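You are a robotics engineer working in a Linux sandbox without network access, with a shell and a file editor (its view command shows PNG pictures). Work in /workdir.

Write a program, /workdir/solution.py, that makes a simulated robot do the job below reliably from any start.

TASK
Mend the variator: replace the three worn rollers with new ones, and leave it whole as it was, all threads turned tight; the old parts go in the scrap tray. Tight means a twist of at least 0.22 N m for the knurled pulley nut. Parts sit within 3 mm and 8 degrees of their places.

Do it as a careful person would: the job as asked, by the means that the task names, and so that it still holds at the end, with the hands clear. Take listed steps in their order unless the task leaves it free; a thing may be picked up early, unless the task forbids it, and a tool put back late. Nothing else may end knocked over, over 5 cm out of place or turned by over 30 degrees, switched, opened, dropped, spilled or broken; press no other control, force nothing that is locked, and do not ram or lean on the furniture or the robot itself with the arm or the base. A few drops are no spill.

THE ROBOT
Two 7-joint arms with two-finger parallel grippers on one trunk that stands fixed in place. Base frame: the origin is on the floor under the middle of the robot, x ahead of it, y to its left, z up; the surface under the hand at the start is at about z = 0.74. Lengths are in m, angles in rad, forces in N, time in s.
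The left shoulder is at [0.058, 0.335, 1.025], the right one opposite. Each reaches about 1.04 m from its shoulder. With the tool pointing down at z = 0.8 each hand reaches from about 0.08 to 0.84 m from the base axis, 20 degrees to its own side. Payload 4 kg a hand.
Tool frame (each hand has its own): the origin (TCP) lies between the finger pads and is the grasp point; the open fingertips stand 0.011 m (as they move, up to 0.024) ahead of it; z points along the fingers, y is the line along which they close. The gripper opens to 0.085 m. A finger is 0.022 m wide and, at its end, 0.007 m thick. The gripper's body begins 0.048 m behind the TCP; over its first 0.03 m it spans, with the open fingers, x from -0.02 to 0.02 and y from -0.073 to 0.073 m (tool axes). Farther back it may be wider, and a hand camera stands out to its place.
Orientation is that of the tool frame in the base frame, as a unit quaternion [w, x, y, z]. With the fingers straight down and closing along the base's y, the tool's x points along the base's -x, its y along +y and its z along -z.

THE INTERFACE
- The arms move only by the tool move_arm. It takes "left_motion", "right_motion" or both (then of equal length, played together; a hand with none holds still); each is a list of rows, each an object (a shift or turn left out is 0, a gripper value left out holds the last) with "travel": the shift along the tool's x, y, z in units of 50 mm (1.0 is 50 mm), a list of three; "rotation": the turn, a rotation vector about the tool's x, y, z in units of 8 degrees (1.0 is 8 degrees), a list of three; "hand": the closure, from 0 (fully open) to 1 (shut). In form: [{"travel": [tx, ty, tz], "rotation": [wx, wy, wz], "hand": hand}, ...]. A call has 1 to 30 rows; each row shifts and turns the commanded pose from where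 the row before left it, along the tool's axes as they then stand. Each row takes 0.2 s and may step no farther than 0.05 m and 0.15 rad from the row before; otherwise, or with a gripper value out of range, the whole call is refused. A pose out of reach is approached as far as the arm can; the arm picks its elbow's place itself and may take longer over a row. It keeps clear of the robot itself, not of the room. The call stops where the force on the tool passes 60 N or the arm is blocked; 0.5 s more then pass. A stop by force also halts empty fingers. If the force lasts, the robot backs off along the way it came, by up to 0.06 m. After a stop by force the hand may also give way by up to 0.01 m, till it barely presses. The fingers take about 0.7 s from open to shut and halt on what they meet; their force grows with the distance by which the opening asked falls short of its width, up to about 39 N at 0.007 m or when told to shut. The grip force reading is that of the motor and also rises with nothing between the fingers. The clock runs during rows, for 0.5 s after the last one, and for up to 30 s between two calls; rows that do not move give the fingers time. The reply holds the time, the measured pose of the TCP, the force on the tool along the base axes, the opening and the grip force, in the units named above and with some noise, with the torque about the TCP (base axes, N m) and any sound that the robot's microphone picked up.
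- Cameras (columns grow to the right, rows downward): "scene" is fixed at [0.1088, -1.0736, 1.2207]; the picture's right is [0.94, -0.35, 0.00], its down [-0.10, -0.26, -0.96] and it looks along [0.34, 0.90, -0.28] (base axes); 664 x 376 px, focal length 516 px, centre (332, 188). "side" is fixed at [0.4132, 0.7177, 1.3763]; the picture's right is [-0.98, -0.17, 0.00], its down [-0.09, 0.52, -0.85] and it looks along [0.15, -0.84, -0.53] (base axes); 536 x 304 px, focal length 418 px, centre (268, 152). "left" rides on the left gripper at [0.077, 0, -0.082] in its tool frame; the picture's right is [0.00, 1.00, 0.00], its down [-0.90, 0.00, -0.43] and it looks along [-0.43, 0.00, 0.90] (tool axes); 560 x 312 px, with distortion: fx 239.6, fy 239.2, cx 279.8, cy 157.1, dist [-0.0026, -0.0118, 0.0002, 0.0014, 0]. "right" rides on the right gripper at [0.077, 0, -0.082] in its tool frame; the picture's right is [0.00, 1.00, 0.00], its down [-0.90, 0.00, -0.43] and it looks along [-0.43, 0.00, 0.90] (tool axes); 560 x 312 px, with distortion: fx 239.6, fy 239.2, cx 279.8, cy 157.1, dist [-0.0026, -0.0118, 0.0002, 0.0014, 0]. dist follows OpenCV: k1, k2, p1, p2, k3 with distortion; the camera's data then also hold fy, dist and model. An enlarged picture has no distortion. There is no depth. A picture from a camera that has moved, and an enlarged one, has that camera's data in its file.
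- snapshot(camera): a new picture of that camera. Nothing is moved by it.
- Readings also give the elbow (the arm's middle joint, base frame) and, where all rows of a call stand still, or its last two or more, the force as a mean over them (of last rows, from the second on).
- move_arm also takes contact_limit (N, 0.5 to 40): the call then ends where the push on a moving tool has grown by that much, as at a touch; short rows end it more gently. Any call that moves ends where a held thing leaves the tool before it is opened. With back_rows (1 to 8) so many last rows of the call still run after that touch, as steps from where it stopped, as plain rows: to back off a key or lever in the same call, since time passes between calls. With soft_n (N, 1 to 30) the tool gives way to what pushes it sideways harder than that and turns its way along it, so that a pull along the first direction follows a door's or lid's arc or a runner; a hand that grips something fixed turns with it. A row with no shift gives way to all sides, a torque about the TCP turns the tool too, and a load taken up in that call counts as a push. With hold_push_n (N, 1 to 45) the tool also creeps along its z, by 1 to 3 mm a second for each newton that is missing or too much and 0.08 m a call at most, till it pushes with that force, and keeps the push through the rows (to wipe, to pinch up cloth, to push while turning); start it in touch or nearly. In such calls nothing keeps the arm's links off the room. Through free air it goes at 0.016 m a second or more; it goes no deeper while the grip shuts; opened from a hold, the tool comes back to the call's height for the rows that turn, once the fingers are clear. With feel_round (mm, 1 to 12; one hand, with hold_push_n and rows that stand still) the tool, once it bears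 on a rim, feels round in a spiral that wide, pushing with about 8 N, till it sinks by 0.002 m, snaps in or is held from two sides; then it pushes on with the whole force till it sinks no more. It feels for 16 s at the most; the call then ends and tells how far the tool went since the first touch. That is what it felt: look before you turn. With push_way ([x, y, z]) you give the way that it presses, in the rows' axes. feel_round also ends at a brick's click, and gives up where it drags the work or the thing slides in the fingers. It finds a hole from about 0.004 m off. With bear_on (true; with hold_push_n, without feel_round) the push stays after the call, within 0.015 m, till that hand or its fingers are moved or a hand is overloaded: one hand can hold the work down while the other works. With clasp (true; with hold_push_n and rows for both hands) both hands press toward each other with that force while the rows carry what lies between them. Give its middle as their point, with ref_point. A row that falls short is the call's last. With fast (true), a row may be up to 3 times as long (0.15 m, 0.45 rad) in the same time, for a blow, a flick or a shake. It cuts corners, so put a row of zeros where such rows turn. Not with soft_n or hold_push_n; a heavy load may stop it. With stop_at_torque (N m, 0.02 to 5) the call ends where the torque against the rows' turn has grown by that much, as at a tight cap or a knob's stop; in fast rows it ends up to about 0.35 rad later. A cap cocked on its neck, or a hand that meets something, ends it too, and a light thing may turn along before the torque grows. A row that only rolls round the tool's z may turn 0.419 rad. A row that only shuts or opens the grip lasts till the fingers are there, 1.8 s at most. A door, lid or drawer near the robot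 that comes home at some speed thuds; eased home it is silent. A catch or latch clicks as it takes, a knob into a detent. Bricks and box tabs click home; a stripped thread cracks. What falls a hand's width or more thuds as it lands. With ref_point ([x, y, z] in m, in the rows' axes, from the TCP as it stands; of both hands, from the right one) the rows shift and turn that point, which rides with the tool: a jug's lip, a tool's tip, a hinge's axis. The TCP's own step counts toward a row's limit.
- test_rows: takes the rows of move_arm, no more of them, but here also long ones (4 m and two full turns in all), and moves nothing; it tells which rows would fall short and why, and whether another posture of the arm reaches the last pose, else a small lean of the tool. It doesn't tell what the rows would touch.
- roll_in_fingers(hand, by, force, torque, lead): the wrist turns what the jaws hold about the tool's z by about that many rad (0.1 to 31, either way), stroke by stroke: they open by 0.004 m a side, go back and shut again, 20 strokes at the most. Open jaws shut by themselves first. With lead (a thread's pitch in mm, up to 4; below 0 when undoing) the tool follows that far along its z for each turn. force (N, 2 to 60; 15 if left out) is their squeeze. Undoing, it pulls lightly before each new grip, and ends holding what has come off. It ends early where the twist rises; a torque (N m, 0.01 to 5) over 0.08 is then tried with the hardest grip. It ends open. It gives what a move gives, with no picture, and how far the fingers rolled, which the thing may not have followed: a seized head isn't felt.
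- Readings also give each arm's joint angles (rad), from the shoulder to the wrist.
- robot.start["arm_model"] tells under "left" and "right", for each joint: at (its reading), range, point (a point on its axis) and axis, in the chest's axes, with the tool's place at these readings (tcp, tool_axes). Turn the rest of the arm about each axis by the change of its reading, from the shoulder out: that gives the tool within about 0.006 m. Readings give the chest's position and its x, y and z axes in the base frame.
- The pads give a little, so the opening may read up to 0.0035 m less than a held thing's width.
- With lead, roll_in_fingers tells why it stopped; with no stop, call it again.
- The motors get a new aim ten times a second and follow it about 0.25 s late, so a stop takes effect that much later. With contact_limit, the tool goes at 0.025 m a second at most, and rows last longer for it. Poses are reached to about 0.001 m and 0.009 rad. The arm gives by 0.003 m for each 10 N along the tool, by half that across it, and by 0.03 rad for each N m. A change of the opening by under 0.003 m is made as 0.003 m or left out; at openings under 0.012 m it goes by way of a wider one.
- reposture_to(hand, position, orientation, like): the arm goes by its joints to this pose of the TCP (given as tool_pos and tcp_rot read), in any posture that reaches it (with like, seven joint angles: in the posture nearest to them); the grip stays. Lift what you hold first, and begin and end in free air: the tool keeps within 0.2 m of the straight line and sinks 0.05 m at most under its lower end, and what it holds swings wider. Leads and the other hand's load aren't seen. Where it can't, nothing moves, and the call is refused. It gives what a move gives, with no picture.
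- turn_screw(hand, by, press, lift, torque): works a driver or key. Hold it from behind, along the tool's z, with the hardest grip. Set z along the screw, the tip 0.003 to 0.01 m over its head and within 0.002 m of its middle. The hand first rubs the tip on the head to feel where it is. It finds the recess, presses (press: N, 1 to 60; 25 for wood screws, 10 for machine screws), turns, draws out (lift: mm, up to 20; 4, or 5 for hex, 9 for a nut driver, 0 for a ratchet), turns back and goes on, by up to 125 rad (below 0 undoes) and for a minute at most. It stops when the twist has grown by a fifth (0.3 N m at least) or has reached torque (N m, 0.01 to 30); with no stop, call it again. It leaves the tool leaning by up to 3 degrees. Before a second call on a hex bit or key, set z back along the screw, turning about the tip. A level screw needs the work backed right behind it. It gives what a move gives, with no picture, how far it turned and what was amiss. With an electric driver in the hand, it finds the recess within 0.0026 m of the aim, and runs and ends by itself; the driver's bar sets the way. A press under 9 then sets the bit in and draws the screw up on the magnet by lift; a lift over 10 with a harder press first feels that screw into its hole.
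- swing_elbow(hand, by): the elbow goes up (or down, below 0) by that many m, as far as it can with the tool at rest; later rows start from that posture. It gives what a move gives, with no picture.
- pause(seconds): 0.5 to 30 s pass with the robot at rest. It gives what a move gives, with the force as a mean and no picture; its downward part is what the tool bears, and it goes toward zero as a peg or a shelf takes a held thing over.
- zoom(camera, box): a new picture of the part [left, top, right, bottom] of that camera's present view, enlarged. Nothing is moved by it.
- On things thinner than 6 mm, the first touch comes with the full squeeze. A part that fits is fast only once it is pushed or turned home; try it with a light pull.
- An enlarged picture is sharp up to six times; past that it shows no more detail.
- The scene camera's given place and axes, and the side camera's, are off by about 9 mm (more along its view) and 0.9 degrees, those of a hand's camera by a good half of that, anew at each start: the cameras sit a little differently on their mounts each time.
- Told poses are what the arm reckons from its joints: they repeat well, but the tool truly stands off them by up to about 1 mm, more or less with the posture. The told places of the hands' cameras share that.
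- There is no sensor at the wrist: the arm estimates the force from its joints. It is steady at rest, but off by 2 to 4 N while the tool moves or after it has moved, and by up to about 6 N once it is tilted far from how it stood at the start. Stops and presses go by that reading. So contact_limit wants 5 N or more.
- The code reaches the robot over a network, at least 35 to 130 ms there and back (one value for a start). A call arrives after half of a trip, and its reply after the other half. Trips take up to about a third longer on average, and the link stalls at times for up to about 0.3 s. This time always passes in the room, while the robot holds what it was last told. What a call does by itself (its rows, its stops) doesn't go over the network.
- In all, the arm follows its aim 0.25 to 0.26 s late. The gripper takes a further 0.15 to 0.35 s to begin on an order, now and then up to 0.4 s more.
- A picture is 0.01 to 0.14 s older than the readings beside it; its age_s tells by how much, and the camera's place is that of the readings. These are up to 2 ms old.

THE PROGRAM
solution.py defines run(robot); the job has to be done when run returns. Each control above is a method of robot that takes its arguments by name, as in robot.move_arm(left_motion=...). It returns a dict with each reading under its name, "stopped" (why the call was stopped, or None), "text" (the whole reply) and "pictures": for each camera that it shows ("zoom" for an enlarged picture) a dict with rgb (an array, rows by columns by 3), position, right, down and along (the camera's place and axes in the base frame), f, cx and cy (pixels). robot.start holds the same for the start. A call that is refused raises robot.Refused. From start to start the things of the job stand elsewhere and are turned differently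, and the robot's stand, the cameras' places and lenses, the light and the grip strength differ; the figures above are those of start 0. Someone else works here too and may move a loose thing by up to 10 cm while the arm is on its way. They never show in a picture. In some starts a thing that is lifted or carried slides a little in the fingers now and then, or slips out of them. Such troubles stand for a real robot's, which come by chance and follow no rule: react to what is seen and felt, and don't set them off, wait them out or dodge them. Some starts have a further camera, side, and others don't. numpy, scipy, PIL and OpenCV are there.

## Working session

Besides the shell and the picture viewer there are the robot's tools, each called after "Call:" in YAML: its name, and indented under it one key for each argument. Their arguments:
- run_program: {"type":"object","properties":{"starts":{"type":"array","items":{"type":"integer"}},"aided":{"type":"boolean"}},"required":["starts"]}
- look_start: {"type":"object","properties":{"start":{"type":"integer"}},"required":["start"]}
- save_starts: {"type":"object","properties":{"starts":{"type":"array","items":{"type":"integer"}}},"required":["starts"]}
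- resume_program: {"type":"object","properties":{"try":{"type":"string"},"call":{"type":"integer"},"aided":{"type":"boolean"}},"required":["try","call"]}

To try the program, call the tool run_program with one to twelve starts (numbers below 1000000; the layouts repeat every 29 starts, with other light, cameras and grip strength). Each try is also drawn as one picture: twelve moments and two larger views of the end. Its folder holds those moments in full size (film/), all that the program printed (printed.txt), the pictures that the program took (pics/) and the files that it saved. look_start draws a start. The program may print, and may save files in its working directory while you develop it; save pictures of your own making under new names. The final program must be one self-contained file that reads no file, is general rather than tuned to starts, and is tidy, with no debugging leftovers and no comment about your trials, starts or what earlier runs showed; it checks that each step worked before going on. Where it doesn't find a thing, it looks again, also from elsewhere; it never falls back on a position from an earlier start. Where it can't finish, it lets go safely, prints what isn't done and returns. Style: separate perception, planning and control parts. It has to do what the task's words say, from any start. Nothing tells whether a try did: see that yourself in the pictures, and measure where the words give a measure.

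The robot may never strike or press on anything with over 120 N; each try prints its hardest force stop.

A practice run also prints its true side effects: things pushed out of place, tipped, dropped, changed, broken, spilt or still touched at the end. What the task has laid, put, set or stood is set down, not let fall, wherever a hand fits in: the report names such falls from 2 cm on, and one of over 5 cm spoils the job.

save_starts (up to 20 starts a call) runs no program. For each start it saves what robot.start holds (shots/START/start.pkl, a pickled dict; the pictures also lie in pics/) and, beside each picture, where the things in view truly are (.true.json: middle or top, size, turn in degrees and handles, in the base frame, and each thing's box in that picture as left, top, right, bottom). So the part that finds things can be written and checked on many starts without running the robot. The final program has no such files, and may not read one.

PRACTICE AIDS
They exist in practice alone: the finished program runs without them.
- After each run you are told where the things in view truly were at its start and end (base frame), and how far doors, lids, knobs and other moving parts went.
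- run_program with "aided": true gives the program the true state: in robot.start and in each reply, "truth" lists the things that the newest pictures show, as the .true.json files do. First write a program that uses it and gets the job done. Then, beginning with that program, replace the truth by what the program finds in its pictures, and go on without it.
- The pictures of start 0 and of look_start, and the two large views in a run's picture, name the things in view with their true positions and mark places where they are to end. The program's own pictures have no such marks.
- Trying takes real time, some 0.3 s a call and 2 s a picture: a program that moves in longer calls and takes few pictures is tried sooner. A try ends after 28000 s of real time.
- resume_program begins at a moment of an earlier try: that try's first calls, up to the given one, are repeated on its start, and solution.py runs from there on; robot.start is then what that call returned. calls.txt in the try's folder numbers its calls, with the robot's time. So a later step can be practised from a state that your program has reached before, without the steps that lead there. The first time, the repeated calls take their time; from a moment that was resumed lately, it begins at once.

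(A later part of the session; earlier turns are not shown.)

```bash
cd /workdir && ls && wc -l src/*.py && cat x5.py && cat build.sh && cat lg.sh
```

```text
__pycache__
ar.py
ba.py
ba2.py
ba3.py
build.sh
c1.py
cases.py
dv.py
e1.py
e_.py
ed.py
g1.py
g2.py
g3.py
geo.py
he0.npy
lg.sh
lib.py
m.png
m1.png
mont.py
mp.py
p1.py
pics
runs
shots
solution.py
sp.py
src
src_bak_022
src_bak_023
start0
summ.py
t1.py
t2.py
t3.py
t4.py
t5.py
t6.py
t7.py
tp.py
v_.py
w_.py
x1.py
x2.py
x3.py
x4.py
x5.py
   266 src/a_geom.py
   857 src/b_percep.py
   365 src/c_plan.py
   184 src/d_control.py
   594 src/e_job.py
   230 src/z_dev.py
  2496 total
INJECT.update({"seed": 6, "most": 3, "from": 0.025, "near": 0.06, "share": 1, "nut": 0, "plate": 0.9, "new roller": 0, "worn roller": 0})
#!/bin/bash
cd /workdir
out=${2:-solution.py}
{ cat src/a_geom.py; echo; cat src/b_percep.py; echo; cat src/c_plan.py; echo; echo; cat src/d_control.py; echo; cat src/e_job.py; if [ "$1" = dev ]; then echo; echo; cat src/z_dev.py; fi; } > $out
python3 -m py_compile $out
#!/bin/bash
# lg.sh run from to [pattern]
awk -v a=$2 -v b=$3 '$1+0>=a && $1+0<=b' runs/$1/log.txt | grep -E "${4:-.}" | sed -E 's/ zaxis\[[^]]*\]//g; s/ \([0-9.]+s\)//; s/  +/ /g; s/ left//; s/0\.([0-9]{3})/.\1/g' | cut -c1-${W:-170}
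```

```bash
cd /workdir && cat src/e_job.py
```

```text
# ======================================================================================
# The job
# ======================================================================================

LOOSENING_TORQUE, RUNNING_TORQUE, TIGHTENING_TORQUE = 1.0, 0.2, 0.4
LOOK_DISTANCE, SURVEY_DISTANCE = 0.19, 0.34
COUNTS = {"plate": 1, "nut": 1, "new roller": 3, "worn roller": 3}
MOST_FAILURES, MOST_STEPS = 8, 150

PLATE_SWEEPS = (0.02, 0.03, 0.05, 0.07, 0.09)                     # past the posts, till the slides find them
ROLLER_NUDGES = (0, 0.0008, -0.0008, 0.0016, -0.0016)             # across a channel, till the roller finds it


class Job:
    """The steps of the repair. One hand, the nearer, does the work; the other fetches what is out of its reach."""

    def __init__(self, robot):
        self.robot = robot
        self.scene = Scene()
        self.hands = [Hand(robot, side, self.scene) for side in ("left", "right")]
        self.hand, self.helper = self.hands
        self.surveyed = self.channels_checked = self.tray_checked = self.tight = False
        self.searches = Counter()       # for each kind, the searches in a row that found nothing
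        self.misfit = None              # the held part, if it has to be set down and gripped anew
        self.nut_seat_z = None
        self.last_trouble_at = None
        self.unseen_at = None           # where a measured part did not show from over it; it may be hidden from there

    # ---- What to do next

    @property
    def renewed(self):
        return self.scene.channels is not None and self.scene.channels.count("new roller") == 3

    def missing(self):
        """The kinds of which a part is not accounted for."""
        scene = self.scene
        known = ([part.kind for part in scene.parts + [hand.held for hand in self.hands] if part]
                 + scene.fitted + (scene.channels or ["worn roller"] * 3))
        return [kind for kind, count in COUNTS.items() if known.count(kind) < count]

    def next_step(self):
        """The step that the state of things calls for, with its arguments; None when the job is done."""
        scene, hand = self.scene, self.hand
        strays = list(filter(scene.astray, scene.parts))
        if not hand.eye.calibrated:
            return self.find_variator,
        if self.helper.held:
            return self.put_aside, self.helper
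        if hand.held:
            return self.step_with(hand.held)
        if not self.surveyed:
            return self.survey,
        if strays:
            return self.take_loose, strays[0]
        for kind in self.missing():
            if kind != "worn roller" or self.searches[kind] < 2:
                return self.find_missing, kind
        if not scene.fitted and not self.channels_checked:
            return self.look_in_channels,
        if not self.renewed:
            if scene.fitted:
                return (self.take_off_nut if "nut" in scene.fitted else self.take_off_plate),
            if "worn roller" in scene.channels:
                return self.take_out_roller, scene.channels.index("worn roller")
            return self.take_new_roller, scene.channels.index(None)
        for kind in FLAT_KINDS:
            if kind not in scene.fitted:
                return self.take_loose, scene.loose(kind)[0]
        if not self.tight:
            return self.tighten_nut,
        return None if self.tray_checked else (self.look_in_tray,)

    def step_with(self, held):
        scene = self.scene
        if held.kind == "worn roller":
            return self.put_in_tray,
        if held is not self.misfit:
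            if held.kind == "new roller" and not scene.fitted and None in scene.channels:
                return self.seat_roller, scene.channels.index(None)
            if held.kind == "plate" and self.renewed:
                return self.seat_plate,
            if held.kind == "nut" and self.renewed and scene.fitted:
                return self.start_nut,
        return self.put_aside, self.hand

    def run(self):
        """Works till the job is done or the same step keeps failing. Gives what went wrong, if it is not done."""
        failures = Counter()
        for _ in range(MOST_STEPS):
            step = self.next_step()
            if step is None:
                return None
            try:
                step[0](*step[1:])
            except (Trouble, self.robot.Refused) as trouble:
                failures[step[0]] += 1
                if failures[step[0]] >= MOST_FAILURES:
                    return str(trouble)
                self.recover(afresh=failures[step[0]] % 3 == 0)
        return "the work does not come to an end"

    def recover(self, afresh):
        """After a step went wrong: gets the hands clear, or right away, and doubts what may have changed."""
        for hand in self.hands:
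            with suppress(Trouble, self.robot.Refused):
                if hand.lost_at is not None:
                    self.last_trouble_at, hand.lost_at, self.channels_checked = hand.lost_at, None, False
                if hand.plan.room([hand.tool], hand.opening, hand.held) < 0.015:
                    hand.back_off()
                if not hand.held:
                    hand.open(max(hand.opening, 0.03))
                    hand.straighten()
                if (afresh or hand is self.helper) and not hand.held:
                    self.rest(hand)

    def withdraw(self):
        """Sets down whatever is still held and takes both hands away."""
        for hand in self.hands:
            with suppress(Trouble, self.robot.Refused):
                if hand.held:
                    self.put_aside(hand)
            with suppress(Trouble, self.robot.Refused):
                if hand.held:
                    hand.let_go()
            with suppress(Trouble, self.robot.Refused):
                self.rest(hand)

    def undone(self):
        """What is left of the job, in words."""
        scene = self.scene
        scrapped = sum(scene.in_tray(part.pose.p) for part in scene.loose("worn roller"))
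        return [words for words, done in (("the new rollers are not all in", self.renewed),
                                          ("the worn rollers are not all in the tray", scrapped >= 3),
                                          ("the ramp plate is off", "plate" in scene.fitted),
                                          ("the nut is not tight", self.tight)) if not done]

    # ---- Finding things

    def find_variator(self):
        scene = self.scene
        for hand in self.hands:
            hand.straighten()
        for shift in ([0, 0, 0], [0.1, 0, 0], [0, 0.12, 0], [-0.15, 0, 0.03]):
            sightings = []
            for hand, sign in zip(self.hands, (1, -1)):
                if any(shift):
                    hand.slide(hand.reach.raised(hand.tool.shifted(np.multiply(shift, [1, sign, 1])), 0), BRISK)
                view = hand.look()
                sightings.append((*spot_variator(view), view))
            scene.variator, score, view = max(sightings, key=lambda sighting: sighting[1])
            if score > 0.3:
                scene.note_leaflet(view)
                self.hand, self.helper = sorted(self.hands, key=lambda h: apart(h.reach.shoulder, scene.variator.p))
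                self.rest(self.helper)
                scene.variator = self.calibrate(self.hand)
                return
        raise Trouble("the variator is not in sight")

    def rest(self, hand):
        """Takes a hand up and out of the way, to its own side."""
        side = np.sign(hand.reach.shoulder[1])
        point = hand.reach.shoulder + [0.52, side * 0.21, 0]
        if np.linalg.norm(hand.tool.p - point) > 0.02:
            hand.travel(Pose(point, attitude(hand.reach.facing(point, np.clip(hand.twist, 1.2, 2 * np.pi - 1.2)))))

    def calibrate(self, hand):
        """Looks at the variator from several sides to learn how the camera sits. Gives the variator's pose."""
        scene, views, sightings = self.scene, [], []
        guess, twists = scene.variator, np.linspace(1.1, 2 * np.pi - 1.1, 3)[::1 if hand.twist < np.pi else -1]
        hand.eye.error = Pose()
        hand.open(FULL_OPENING)
        for distance, stands, tilts in ((0.3, twists[:2], (0.35, 0.5, 0.7)), (LOOK_DISTANCE, twists[::-1], TILTS)):
            for pose in hand.plan.viewpoints(guess(BOSS_TOP * UP), distance, stands, hand.opening, None, tilts, 0.06):
                hand.travel(pose)
                views.append(hand.look(guess(0.05 * UP), 0.105))
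                sightings.append(sight_variator(views[-1], scene.outline(), guess))
                guess = Pose.upright([*sightings[-1].p[:2], BENCH_Z], sightings[-1].yaw)
        if len(views) < 3:
            raise Trouble("the variator cannot be seen from enough sides")
        pose, share = calibrate(views, scene.outline(), sightings)
        if share < 0.4:
            raise Trouble("the variator does not look as it should")
        hand.open(0.045)
        fingers = sight_fingers(hand.look(hand.tool([0, 0, 0.01]), 0.026))
        if fingers is None:
            raise Trouble("the camera does not show the fingertips")
        hand.eye.fingers, hand.eye.calibrated = fingers, True
        return pose

    def inspect(self, hand, point, distance=LOOK_DISTANCE):
        """Brings the camera over the point and notes what it shows."""
        pose = hand.plan.viewpoint(point, distance, hand.twist, hand.opening, hand.held)
        if pose is None:
            raise Trouble("a place cannot be looked at")
        hand.travel(pose)
        self.scene.note(hand.look(), self.missing())

    def search(self, near, found, thorough=0.0):
        """Looks over the bench outward from a point, at least as far as thorough, till found() says so."""
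        scene, hand, shoulder = self.scene, self.hand, self.hand.reach.shoulder
        scene.seen[:] = False
        x, y = np.meshgrid(np.arange(0.22, 0.86, 0.08), np.arange(-0.64, 0.65, 0.08))
        points = np.stack([x.ravel(), y.ravel(), np.full(x.size, scene.bench_z)], 1)
        for point in sorted(points, key=lambda p: apart(p, near)):
            if found() and apart(point, near) > thorough:
                break
            if (scene.unseen(point) and abs(point[1] - shoulder[1]) < 0.72 and apart(point, shoulder) > 0.28
                    and hand.plan.viewpoint(point, SURVEY_DISTANCE, np.pi, hand.opening)):
                with suppress(Trouble):
                    self.inspect(hand, point, SURVEY_DISTANCE)
        return found()

    def survey(self):
        scene = self.scene
        scene.bench_z, scene.leaflet = scene.variator.p[2], None
        if not self.search(scene.variator.p, lambda: scene.tray and not self.missing(), 0.24):
            raise Trouble("the tray and three new rollers are not all in sight")
        self.surveyed = True

    def find_missing(self, kind):
        """Looks on top of the variator if the missing part can have fallen there, and else searches the bench."""
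        scene = self.scene
        if len(scene.fitted) == (kind == "nut") and (kind in FLAT_KINDS or scene.channels):
            scene.note_fallen(self.two_views(self.hand, scene.variator(BOSS_TOP * UP), 0.06 + SIZE[kind], 0.07), kind)
        near = scene.variator.p if self.last_trouble_at is None else self.last_trouble_at
        if kind in self.missing() and not self.search(near, lambda: kind not in self.missing()):
            scene.refuted.clear()
            self.searches[kind] += 1
            raise Trouble(f"a {kind} cannot be found")
        self.searches[kind] = 0

    def two_views(self, hand, point, radius, depth=0.035):
        """Enlarged views of a point from two sides, or from one if there is no other."""
        views, pose = [], None
        for turn in (0, 1.7):
            twist = hand.twist + np.copysign(turn, np.pi - hand.twist)
            pose = hand.plan.viewpoint(point, LOOK_DISTANCE, twist, hand.opening, hand.held, depth, pose)
            if pose is not None:
                hand.travel(pose)
                views.append(hand.look(point, radius))
        if not views:
            raise Trouble("a place cannot be looked at")
        return views

    def measure(self, hand, part):
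        """Finds exactly how a loose part lies. One that is not found is forgotten."""
        scene = self.scene
        self.last_trouble_at = part.pose.p
        hand.open(WIDTH[part.kind] + 0.013)
        with suppress(Trouble):
            self.inspect(hand, part.middle)
            if part in scene.parts:
                views = self.two_views(hand, part.middle, SIZE[part.kind] + 0.02)
                for view in views:
                    view.hide(scene.screens(part))
                pose = locate(part, views, scene.bench_z)
                if pose is not None:
                    part.pose = pose
                    return
                scene.refuted.append(part.pose.p)
        self.forget(part)
        raise Trouble(f"the {part.kind} is not where it was")

    def forget(self, part):
        self.scene.parts = [other for other in self.scene.parts if other is not part]

    def sight_in(self, point, radius):
        """The variator's pose as the camera shows it from here: the arm's errors differ from place to place."""
        scene = self.scene
        view = self.hand.look(point, radius)
        pose = fit_outline([view], scene.outline(), scene.variator, [0.001, 0.001, 0, 0, 0, 0.002])
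        if agreement([view], scene.outline(), pose) < 0.4:
            raise Trouble("the variator does not look as it should")
        return pose

    # ---- Taking and putting

    def take(self, hand, part, grasp):
        """Picks a loose part up, after a last look from over it."""
        if part.kind == "nut" and part.pose.R[:, 2] @ grasp.tool.R[:, 2] > 0:
            part.pose = part.pose @ Pose(NUT_TOP * UP, FINGERS_DOWN)
        hand.open(grasp.opening)
        hand.travel(grasp.hover)
        view = hand.look(part.middle, SIZE[part.kind] + 0.012)
        view.hide(self.scene.screens(part))
        pose = locate_again(part, view)
        if pose is None and (self.unseen_at is None or apart(self.unseen_at, part.middle) > 0.002):
            self.unseen_at = part.middle
            raise Trouble(f"the {part.kind} has been moved")
        pose = pose or part.pose
        shift = Pose.upright(pose.p, turn_between(part, pose)) @ Pose(-part.pose.p)
        part.pose, tool = shift @ part.pose, shift @ grasp.tool
        hand.close_in(replace(grasp, tool=tool), part)
        self.channels_checked &= not self.scene.perched(part)
        self.forget(part)
        for pose in hand.plan.way_up(hand.tool, hand.held):
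            hand.slide(pose)

    def scoop_up(self, hand, plate, grasp):
        """Picks up by its rim a plate that lies on its hub."""
        hand.open(grasp.opening)
        hand.swing_over(grasp.hover)
        hand.slide(grasp.hover, LADEN)
        hand.touch(grasp.tool, 0.003)
        hand.slide(grasp.closing, 0.004)
        self.forget(plate)
        hand.grip(grasp.propped, grasp)

    def lay_flat(self, hand):
        """Turns over a plate that is held by its rim, sets it on its far edge and lets it down on the lower finger."""
        point, grasp = hand.plan.laying_spot(hand.held, hand.tool)
        hand.swing_over(grasp.closing)
        hand.slide(grasp.closing.shifted(0.025 * UP), LADEN)
        hand.touch(grasp.closing.shifted(-0.003 * UP), 0.0025)
        hand.open(grasp.opening)
        self.scene.parts.append(Part("plate", Pose(point)))
        hand.slide(grasp.tool, 0.004)
        hand.back_off()
        hand.straighten()

    def fetch(self, part, proper_grasp):
        """Picks a part up with the grasp that its next step needs, or else in any way."""
        hand = self.hand
        if hand.plan.viewpoint(part.middle, LOOK_DISTANCE, np.pi, hand.opening):
            self.measure(hand, part)
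            grasp = proper_grasp(part)
            if grasp:
                self.take(hand, part, grasp)
                return
        self.take_anyhow(part)

    def take_anyhow(self, part):
        """Picks a part up in any way, with whichever hand reaches it, to be set down elsewhere."""
        hand, grasp = self.hand, self.hand.plan.any_grasp(part)
        other = self.helper.plan.any_grasp(part)
        if other and (grasp is None or other.tool.tilt < grasp.tool.tilt - 0.5):
            hand = self.helper
            self.rest(self.hand)
            if not hand.eye.calibrated:
                self.calibrate(hand)
            self.measure(hand, part)
            grasp = hand.plan.any_grasp(part)
        if grasp is None:
            self.forget(part)
            self.scene.refuted.append(part.pose.p)
            raise Trouble(f"the {part.kind} cannot be gripped")
        (self.scoop_up if grasp.propped else self.take)(hand, part, grasp)
        self.misfit = hand.held

    def take_loose(self, part):
        """Picks up the nut or the plate, or a roller that has come to lie where it must not stay."""
        self.fetch(part, self.hand.plan.top_grasp if part.kind in FLAT_KINDS else lambda _: None)

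    def check_hold(self, hand):
        """Looks at how the part sits in the fingers. Tells whether that could be made out."""
        held = hand.held
        pose = locate_held(held, hand.look(hand.tool(held.pose.p), SIZE[held.kind] + 0.008, at_load=True))
        if pose is None:
            self.misfit = held
        else:
            held.pose = pose
        return pose is not None

    def put_down(self, hand, pose, ground):
        """Sets the held part down at a tool pose, if that place still looks and feels free."""
        held, rest = hand.held, pose @ hand.held.pose
        hand.travel(pose.shifted(HOVER * UP))
        floor = np.array([*rest.p[:2], self.scene.bench_z + TRAY_FLOOR * (ground == "tray")])
        free = looks_free(hand.look(), ground, floor, SIZE[held.kind] + 0.004)
        if free:
            plain_hold = self.check_hold(hand)
            pose = Pose(rest.p - pose.R @ held.pose.p, pose.R)
            if plain_hold:
                hand.slide(pose.shifted(0.03 * UP))
            hand.touch(pose.shifted(-0.003 * UP), 0.0025)
            free = hand.tool.p[2] < pose.p[2] + 0.012 or not plain_hold
        if not free:
            self.scene.shunned.append(floor)
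            self.inspect(hand, floor, SURVEY_DISTANCE)
            raise Trouble(f"the place for the {held.kind} is not free")
        self.scene.parts.append(Part(held.kind, Pose.upright([*rest.p[:2], floor[2]], rest.yaw) if held.kind in FLAT_KINDS
                                     else Pose(rest.p, hand.tool.R @ held.pose.R)))
        hand.open(hand.opening + 0.009)
        hand.back_off()

    def put_aside(self, hand):
        held = hand.held
        if held.kind == "plate" and held.pose.tilt > 1:
            self.lay_flat(hand)
        else:
            self.put_down(hand, hand.plan.free_spot(held, hand.tool, hand.opening + 0.009, self.hand.reach), "bench")
        if hand is self.helper:
            self.rest(hand)

    def put_in_tray(self):
        hand = self.hand
        self.put_down(hand, hand.plan.tray_spot(hand.held, hand.tool, hand.opening + 0.009), "tray")
        self.look_in_tray()

    def look_in_tray(self):
        self.inspect(self.hand, self.scene.tray.p, 0.24)
        self.tray_checked = self.tight

    def refuse(self):
        """Gives up putting the held part in as it is gripped now."""
        self.misfit, self.channels_checked = self.hand.held, False
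        raise Trouble(f"the {self.misfit.kind} does not go in")

    # ---- Nut and plate

    def over_axis(self, kind):
        """The grasp on the seated nut or plate."""
        seat = self.scene.seat(kind)
        return flat_grasp(Part(kind, seat), self.hand.reach.facing(seat.p))

    def hover_over(self, kind):
        """Brings the open hand over the nut or the plate on the shaft. Gives that part as it sits."""
        hand, scene = self.hand, self.scene
        grasp, seat = self.over_axis(kind), scene.seat(kind)
        hand.open(grasp.opening)
        hand.travel(grasp.hover)
        pose = on_axis(hand.look(seat.p, SIZE[kind] + 0.018), kind, seat)
        if pose is None:
            scene.fitted.remove(kind)
            raise Trouble(f"the {kind} is not on the shaft")
        return Part(kind, pose)

    def take_off_nut(self):
        hand, scene = self.hand, self.scene
        if self.nut_seat_z is None:
            hand.travel(self.over_axis("nut").hover)
            scene.variator = self.sight_in(scene.seat("plate").p, 0.075)
            self.nut_seat_z = self.hover_over("nut").pose.p[2]
        for _ in range(8):
            nut = self.hover_over("nut")
            turns_left = (self.nut_seat_z + THREAD_LENGTH - nut.pose.p[2]) / THREAD_PITCH
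            hand.arrive(flat_grasp(nut, hand.reach.facing(nut.pose.p)).tool)
            if turns_left < 1 and self.lift_nut():
                return
            if "come off" in hand.spin(-18, LOOSENING_TORQUE if turns_left > 4 else RUNNING_TORQUE) and self.lift_nut():
                return
            hand.back_off(0.02)
        raise Trouble("the nut does not come off")

    def lift_nut(self):
        """Grips the nut between the fingers and pulls lightly. Tells whether it came away."""
        hand, scene = self.hand, self.scene
        grip = self.over_axis("nut")
        pose = on_axis(hand.look(scene.seat("nut")(0.012 * UP), 0.035), "nut", scene.seat("nut"))
        hand.grip(Part("nut", pose or scene.seat("nut").shifted((hand.tool.p - grip.tool.p) * UP)), grip)
        scene.fitted.remove("nut")
        if not hand.pull() or hand.touch(hand.tool.shifted(0.01 * UP), 0.004):
            scene.fitted.append("nut")
            hand.open(grip.opening)
        return hand.held is not None

    def take_off_plate(self):
        hand, scene = self.hand, self.scene
        plate = self.hover_over("plate")
        hand.close_in(flat_grasp(plate, hand.reach.facing(plate.pose.p)), plate)
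        scene.fitted.remove("plate")
        self.channels_checked = False
        if hand.touch(hand.tool.shifted(0.04 * UP), 0.004, TUG):
            scene.fitted.append("plate")
            hand.open(self.over_axis("plate").opening)
            raise Trouble("the plate sticks")

    def lower_on_shaft(self, rise, entry, shoulder):
        """Lowers the held part from entry toward a rise over its seat, past the edge that holds it over shoulder.

        Gives the tool's pose with the part at that rise.
        """
        hand, held = self.hand, self.hand.held
        seat = self.scene.seat(held.kind)
        period = 2 * np.pi / 3 if held.kind == "plate" else 1e-6

        def goal_near(tool):
            yaw = (tool @ held.pose).yaw
            return Pose.upright(seat(rise * UP), yaw + wrapped(seat.yaw - yaw, period)) @ held.pose.inverse()

        hand.travel(goal_near(self.over_axis(held.kind).tool).shifted((HOVER - rise) * UP))
        self.check_hold(hand)
        if held is self.misfit or held.pose.tilt > 0.15:
            self.refuse()
        goal = goal_near(hand.tool)
        hand.arrive(goal.shifted(entry * UP))
        hand.touch(goal.shifted(-0.002 * UP))
        for _ in range(3):
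            if hand.tool.p[2] < goal.p[2] + shoulder:
                return goal
            hand.feel_in()
        self.refuse()

    def seat_plate(self):
        hand, scene = self.hand, self.scene
        goal = self.lower_on_shaft(0, 0.034, 0.012)
        for sweep in PLATE_SWEEPS:
            if hand.tool.p[2] > goal.p[2] + 0.003:
                self.check_hold(hand)
                askew = wrapped((hand.tool @ hand.held.pose).yaw - scene.variator.yaw, POST_ANGLES[1])
                hand.press_and_turn(askew + np.copysign(sweep, askew))
        if hand.tool.p[2] > goal.p[2] + 0.003:
            self.refuse()
        hand.open(self.over_axis("plate").opening)
        scene.fitted.append("plate")
        hand.back_off()
        plate = self.hover_over("plate")
        if plate.pose.p[2] > scene.seat("plate").p[2] + 0.002:
            scene.fitted.remove("plate")
            scene.parts.append(plate)
            raise Trouble("the plate is not down on its seat")

    def start_nut(self):
        self.lower_on_shaft(THREAD_LENGTH, 0.008, 0.002)
        self.hand.open(self.over_axis("nut").opening)
        self.scene.fitted.append("nut")
        self.hand.back_off(0.02)

    def tighten_nut(self):
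        hand, twisted = self.hand, False
        for _ in range(9):
            nut = self.hover_over("nut")
            if twisted and nut.pose.p[2] < self.nut_seat_z + 0.0008:
                self.tight = True
                return
            hand.arrive(flat_grasp(nut, hand.reach.facing(nut.pose.p)).tool)
            twisted = "torque" in hand.spin(18, TIGHTENING_TORQUE)
            hand.back_off(0.02)
        raise Trouble("the nut does not run down tight")

    # ---- Rollers

    def look_in_channels(self):
        """Checks what the channels hold. At first sight, what is not yellow is worn."""
        scene = self.scene
        seen = slot_contents(self.two_views(self.hand, scene.variator(SLOT_Z * UP), 0.07, 0.07), scene.variator)
        if seen.count("sound roller") != 3:
            raise Trouble("the channels do not look as they should")
        before = scene.channels or ["sound roller" if now == "sound roller" else "worn roller" for now in seen]
        scene.channels = [None if was == "new roller" != now else was for now, was in zip(seen, before)]
        self.channels_checked = True

    def over_channel(self, index):
        """Brings the hand over a channel. Gives the roller's place there, as seen from here, and the grasp."""
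        hand, scene = self.hand, self.scene
        hand.travel(hand.plan.slot_grasp(scene.slot(index)).hover)
        slot = self.sight_in(scene.slot(index).p, 0.045) @ scene.variator.inverse() @ scene.slot(index)
        return slot, hand.plan.slot_grasp(slot)

    def take_out_roller(self, index):
        hand, scene = self.hand, self.scene
        hand.open(hand.plan.slot_grasp(scene.slot(index)).opening)
        slot, grasp = self.over_channel(index)
        hand.close_in(grasp, Part("worn roller", slot))
        scene.channels[index] = None
        hand.slide(hand.tool.shifted(HOVER * UP))

    def take_new_roller(self, index):
        hand, scene = self.hand, self.scene
        offset = hand.plan.slot_grasp(scene.slot(index)).tool.local(scene.slot(index).p)[0]
        nearest = min(scene.loose("new roller"), key=lambda part: apart(part.pose.p, hand.reach.shoulder))
        self.fetch(nearest, lambda roller: hand.plan.ends_grasp(roller, offset))

    def seat_roller(self, index):
        hand, scene = self.hand, self.scene
        slot, grasp = self.over_channel(index)
        self.check_hold(hand)
        slid = hand.held.pose.p - grasp.tool.local(slot.p)
        crosswise = hand.opening > 2 * ROLLER_HALF + 0.002
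        if hand.held is self.misfit or crosswise or abs(slid[0]) > 0.0018 or not -0.004 < slid[2] < 0.006:
            self.misfit = hand.held
            return
        goal = grasp.tool @ Pose(-slid)
        for nudge in ROLLER_NUDGES:
            aim = goal @ Pose([0, nudge, 0])
            hand.arrive(aim.shifted(0.013 * UP))
            hand.touch(aim.shifted(-0.002 * UP))
            if hand.tool.p[2] < goal.p[2] + 0.004:
                break
        else:
            self.refuse()
        hand.open(grasp.opening)
        scene.channels[index] = "new roller"
        self.channels_checked = not self.renewed
        hand.back_off()


def run(robot):
    job = Job(robot)
    trouble = job.run()
    job.withdraw()
    if job.undone():
        print(f"Not done: {'; '.join(job.undone())}." + (f" Reason: {trouble}." if trouble else ""))
```

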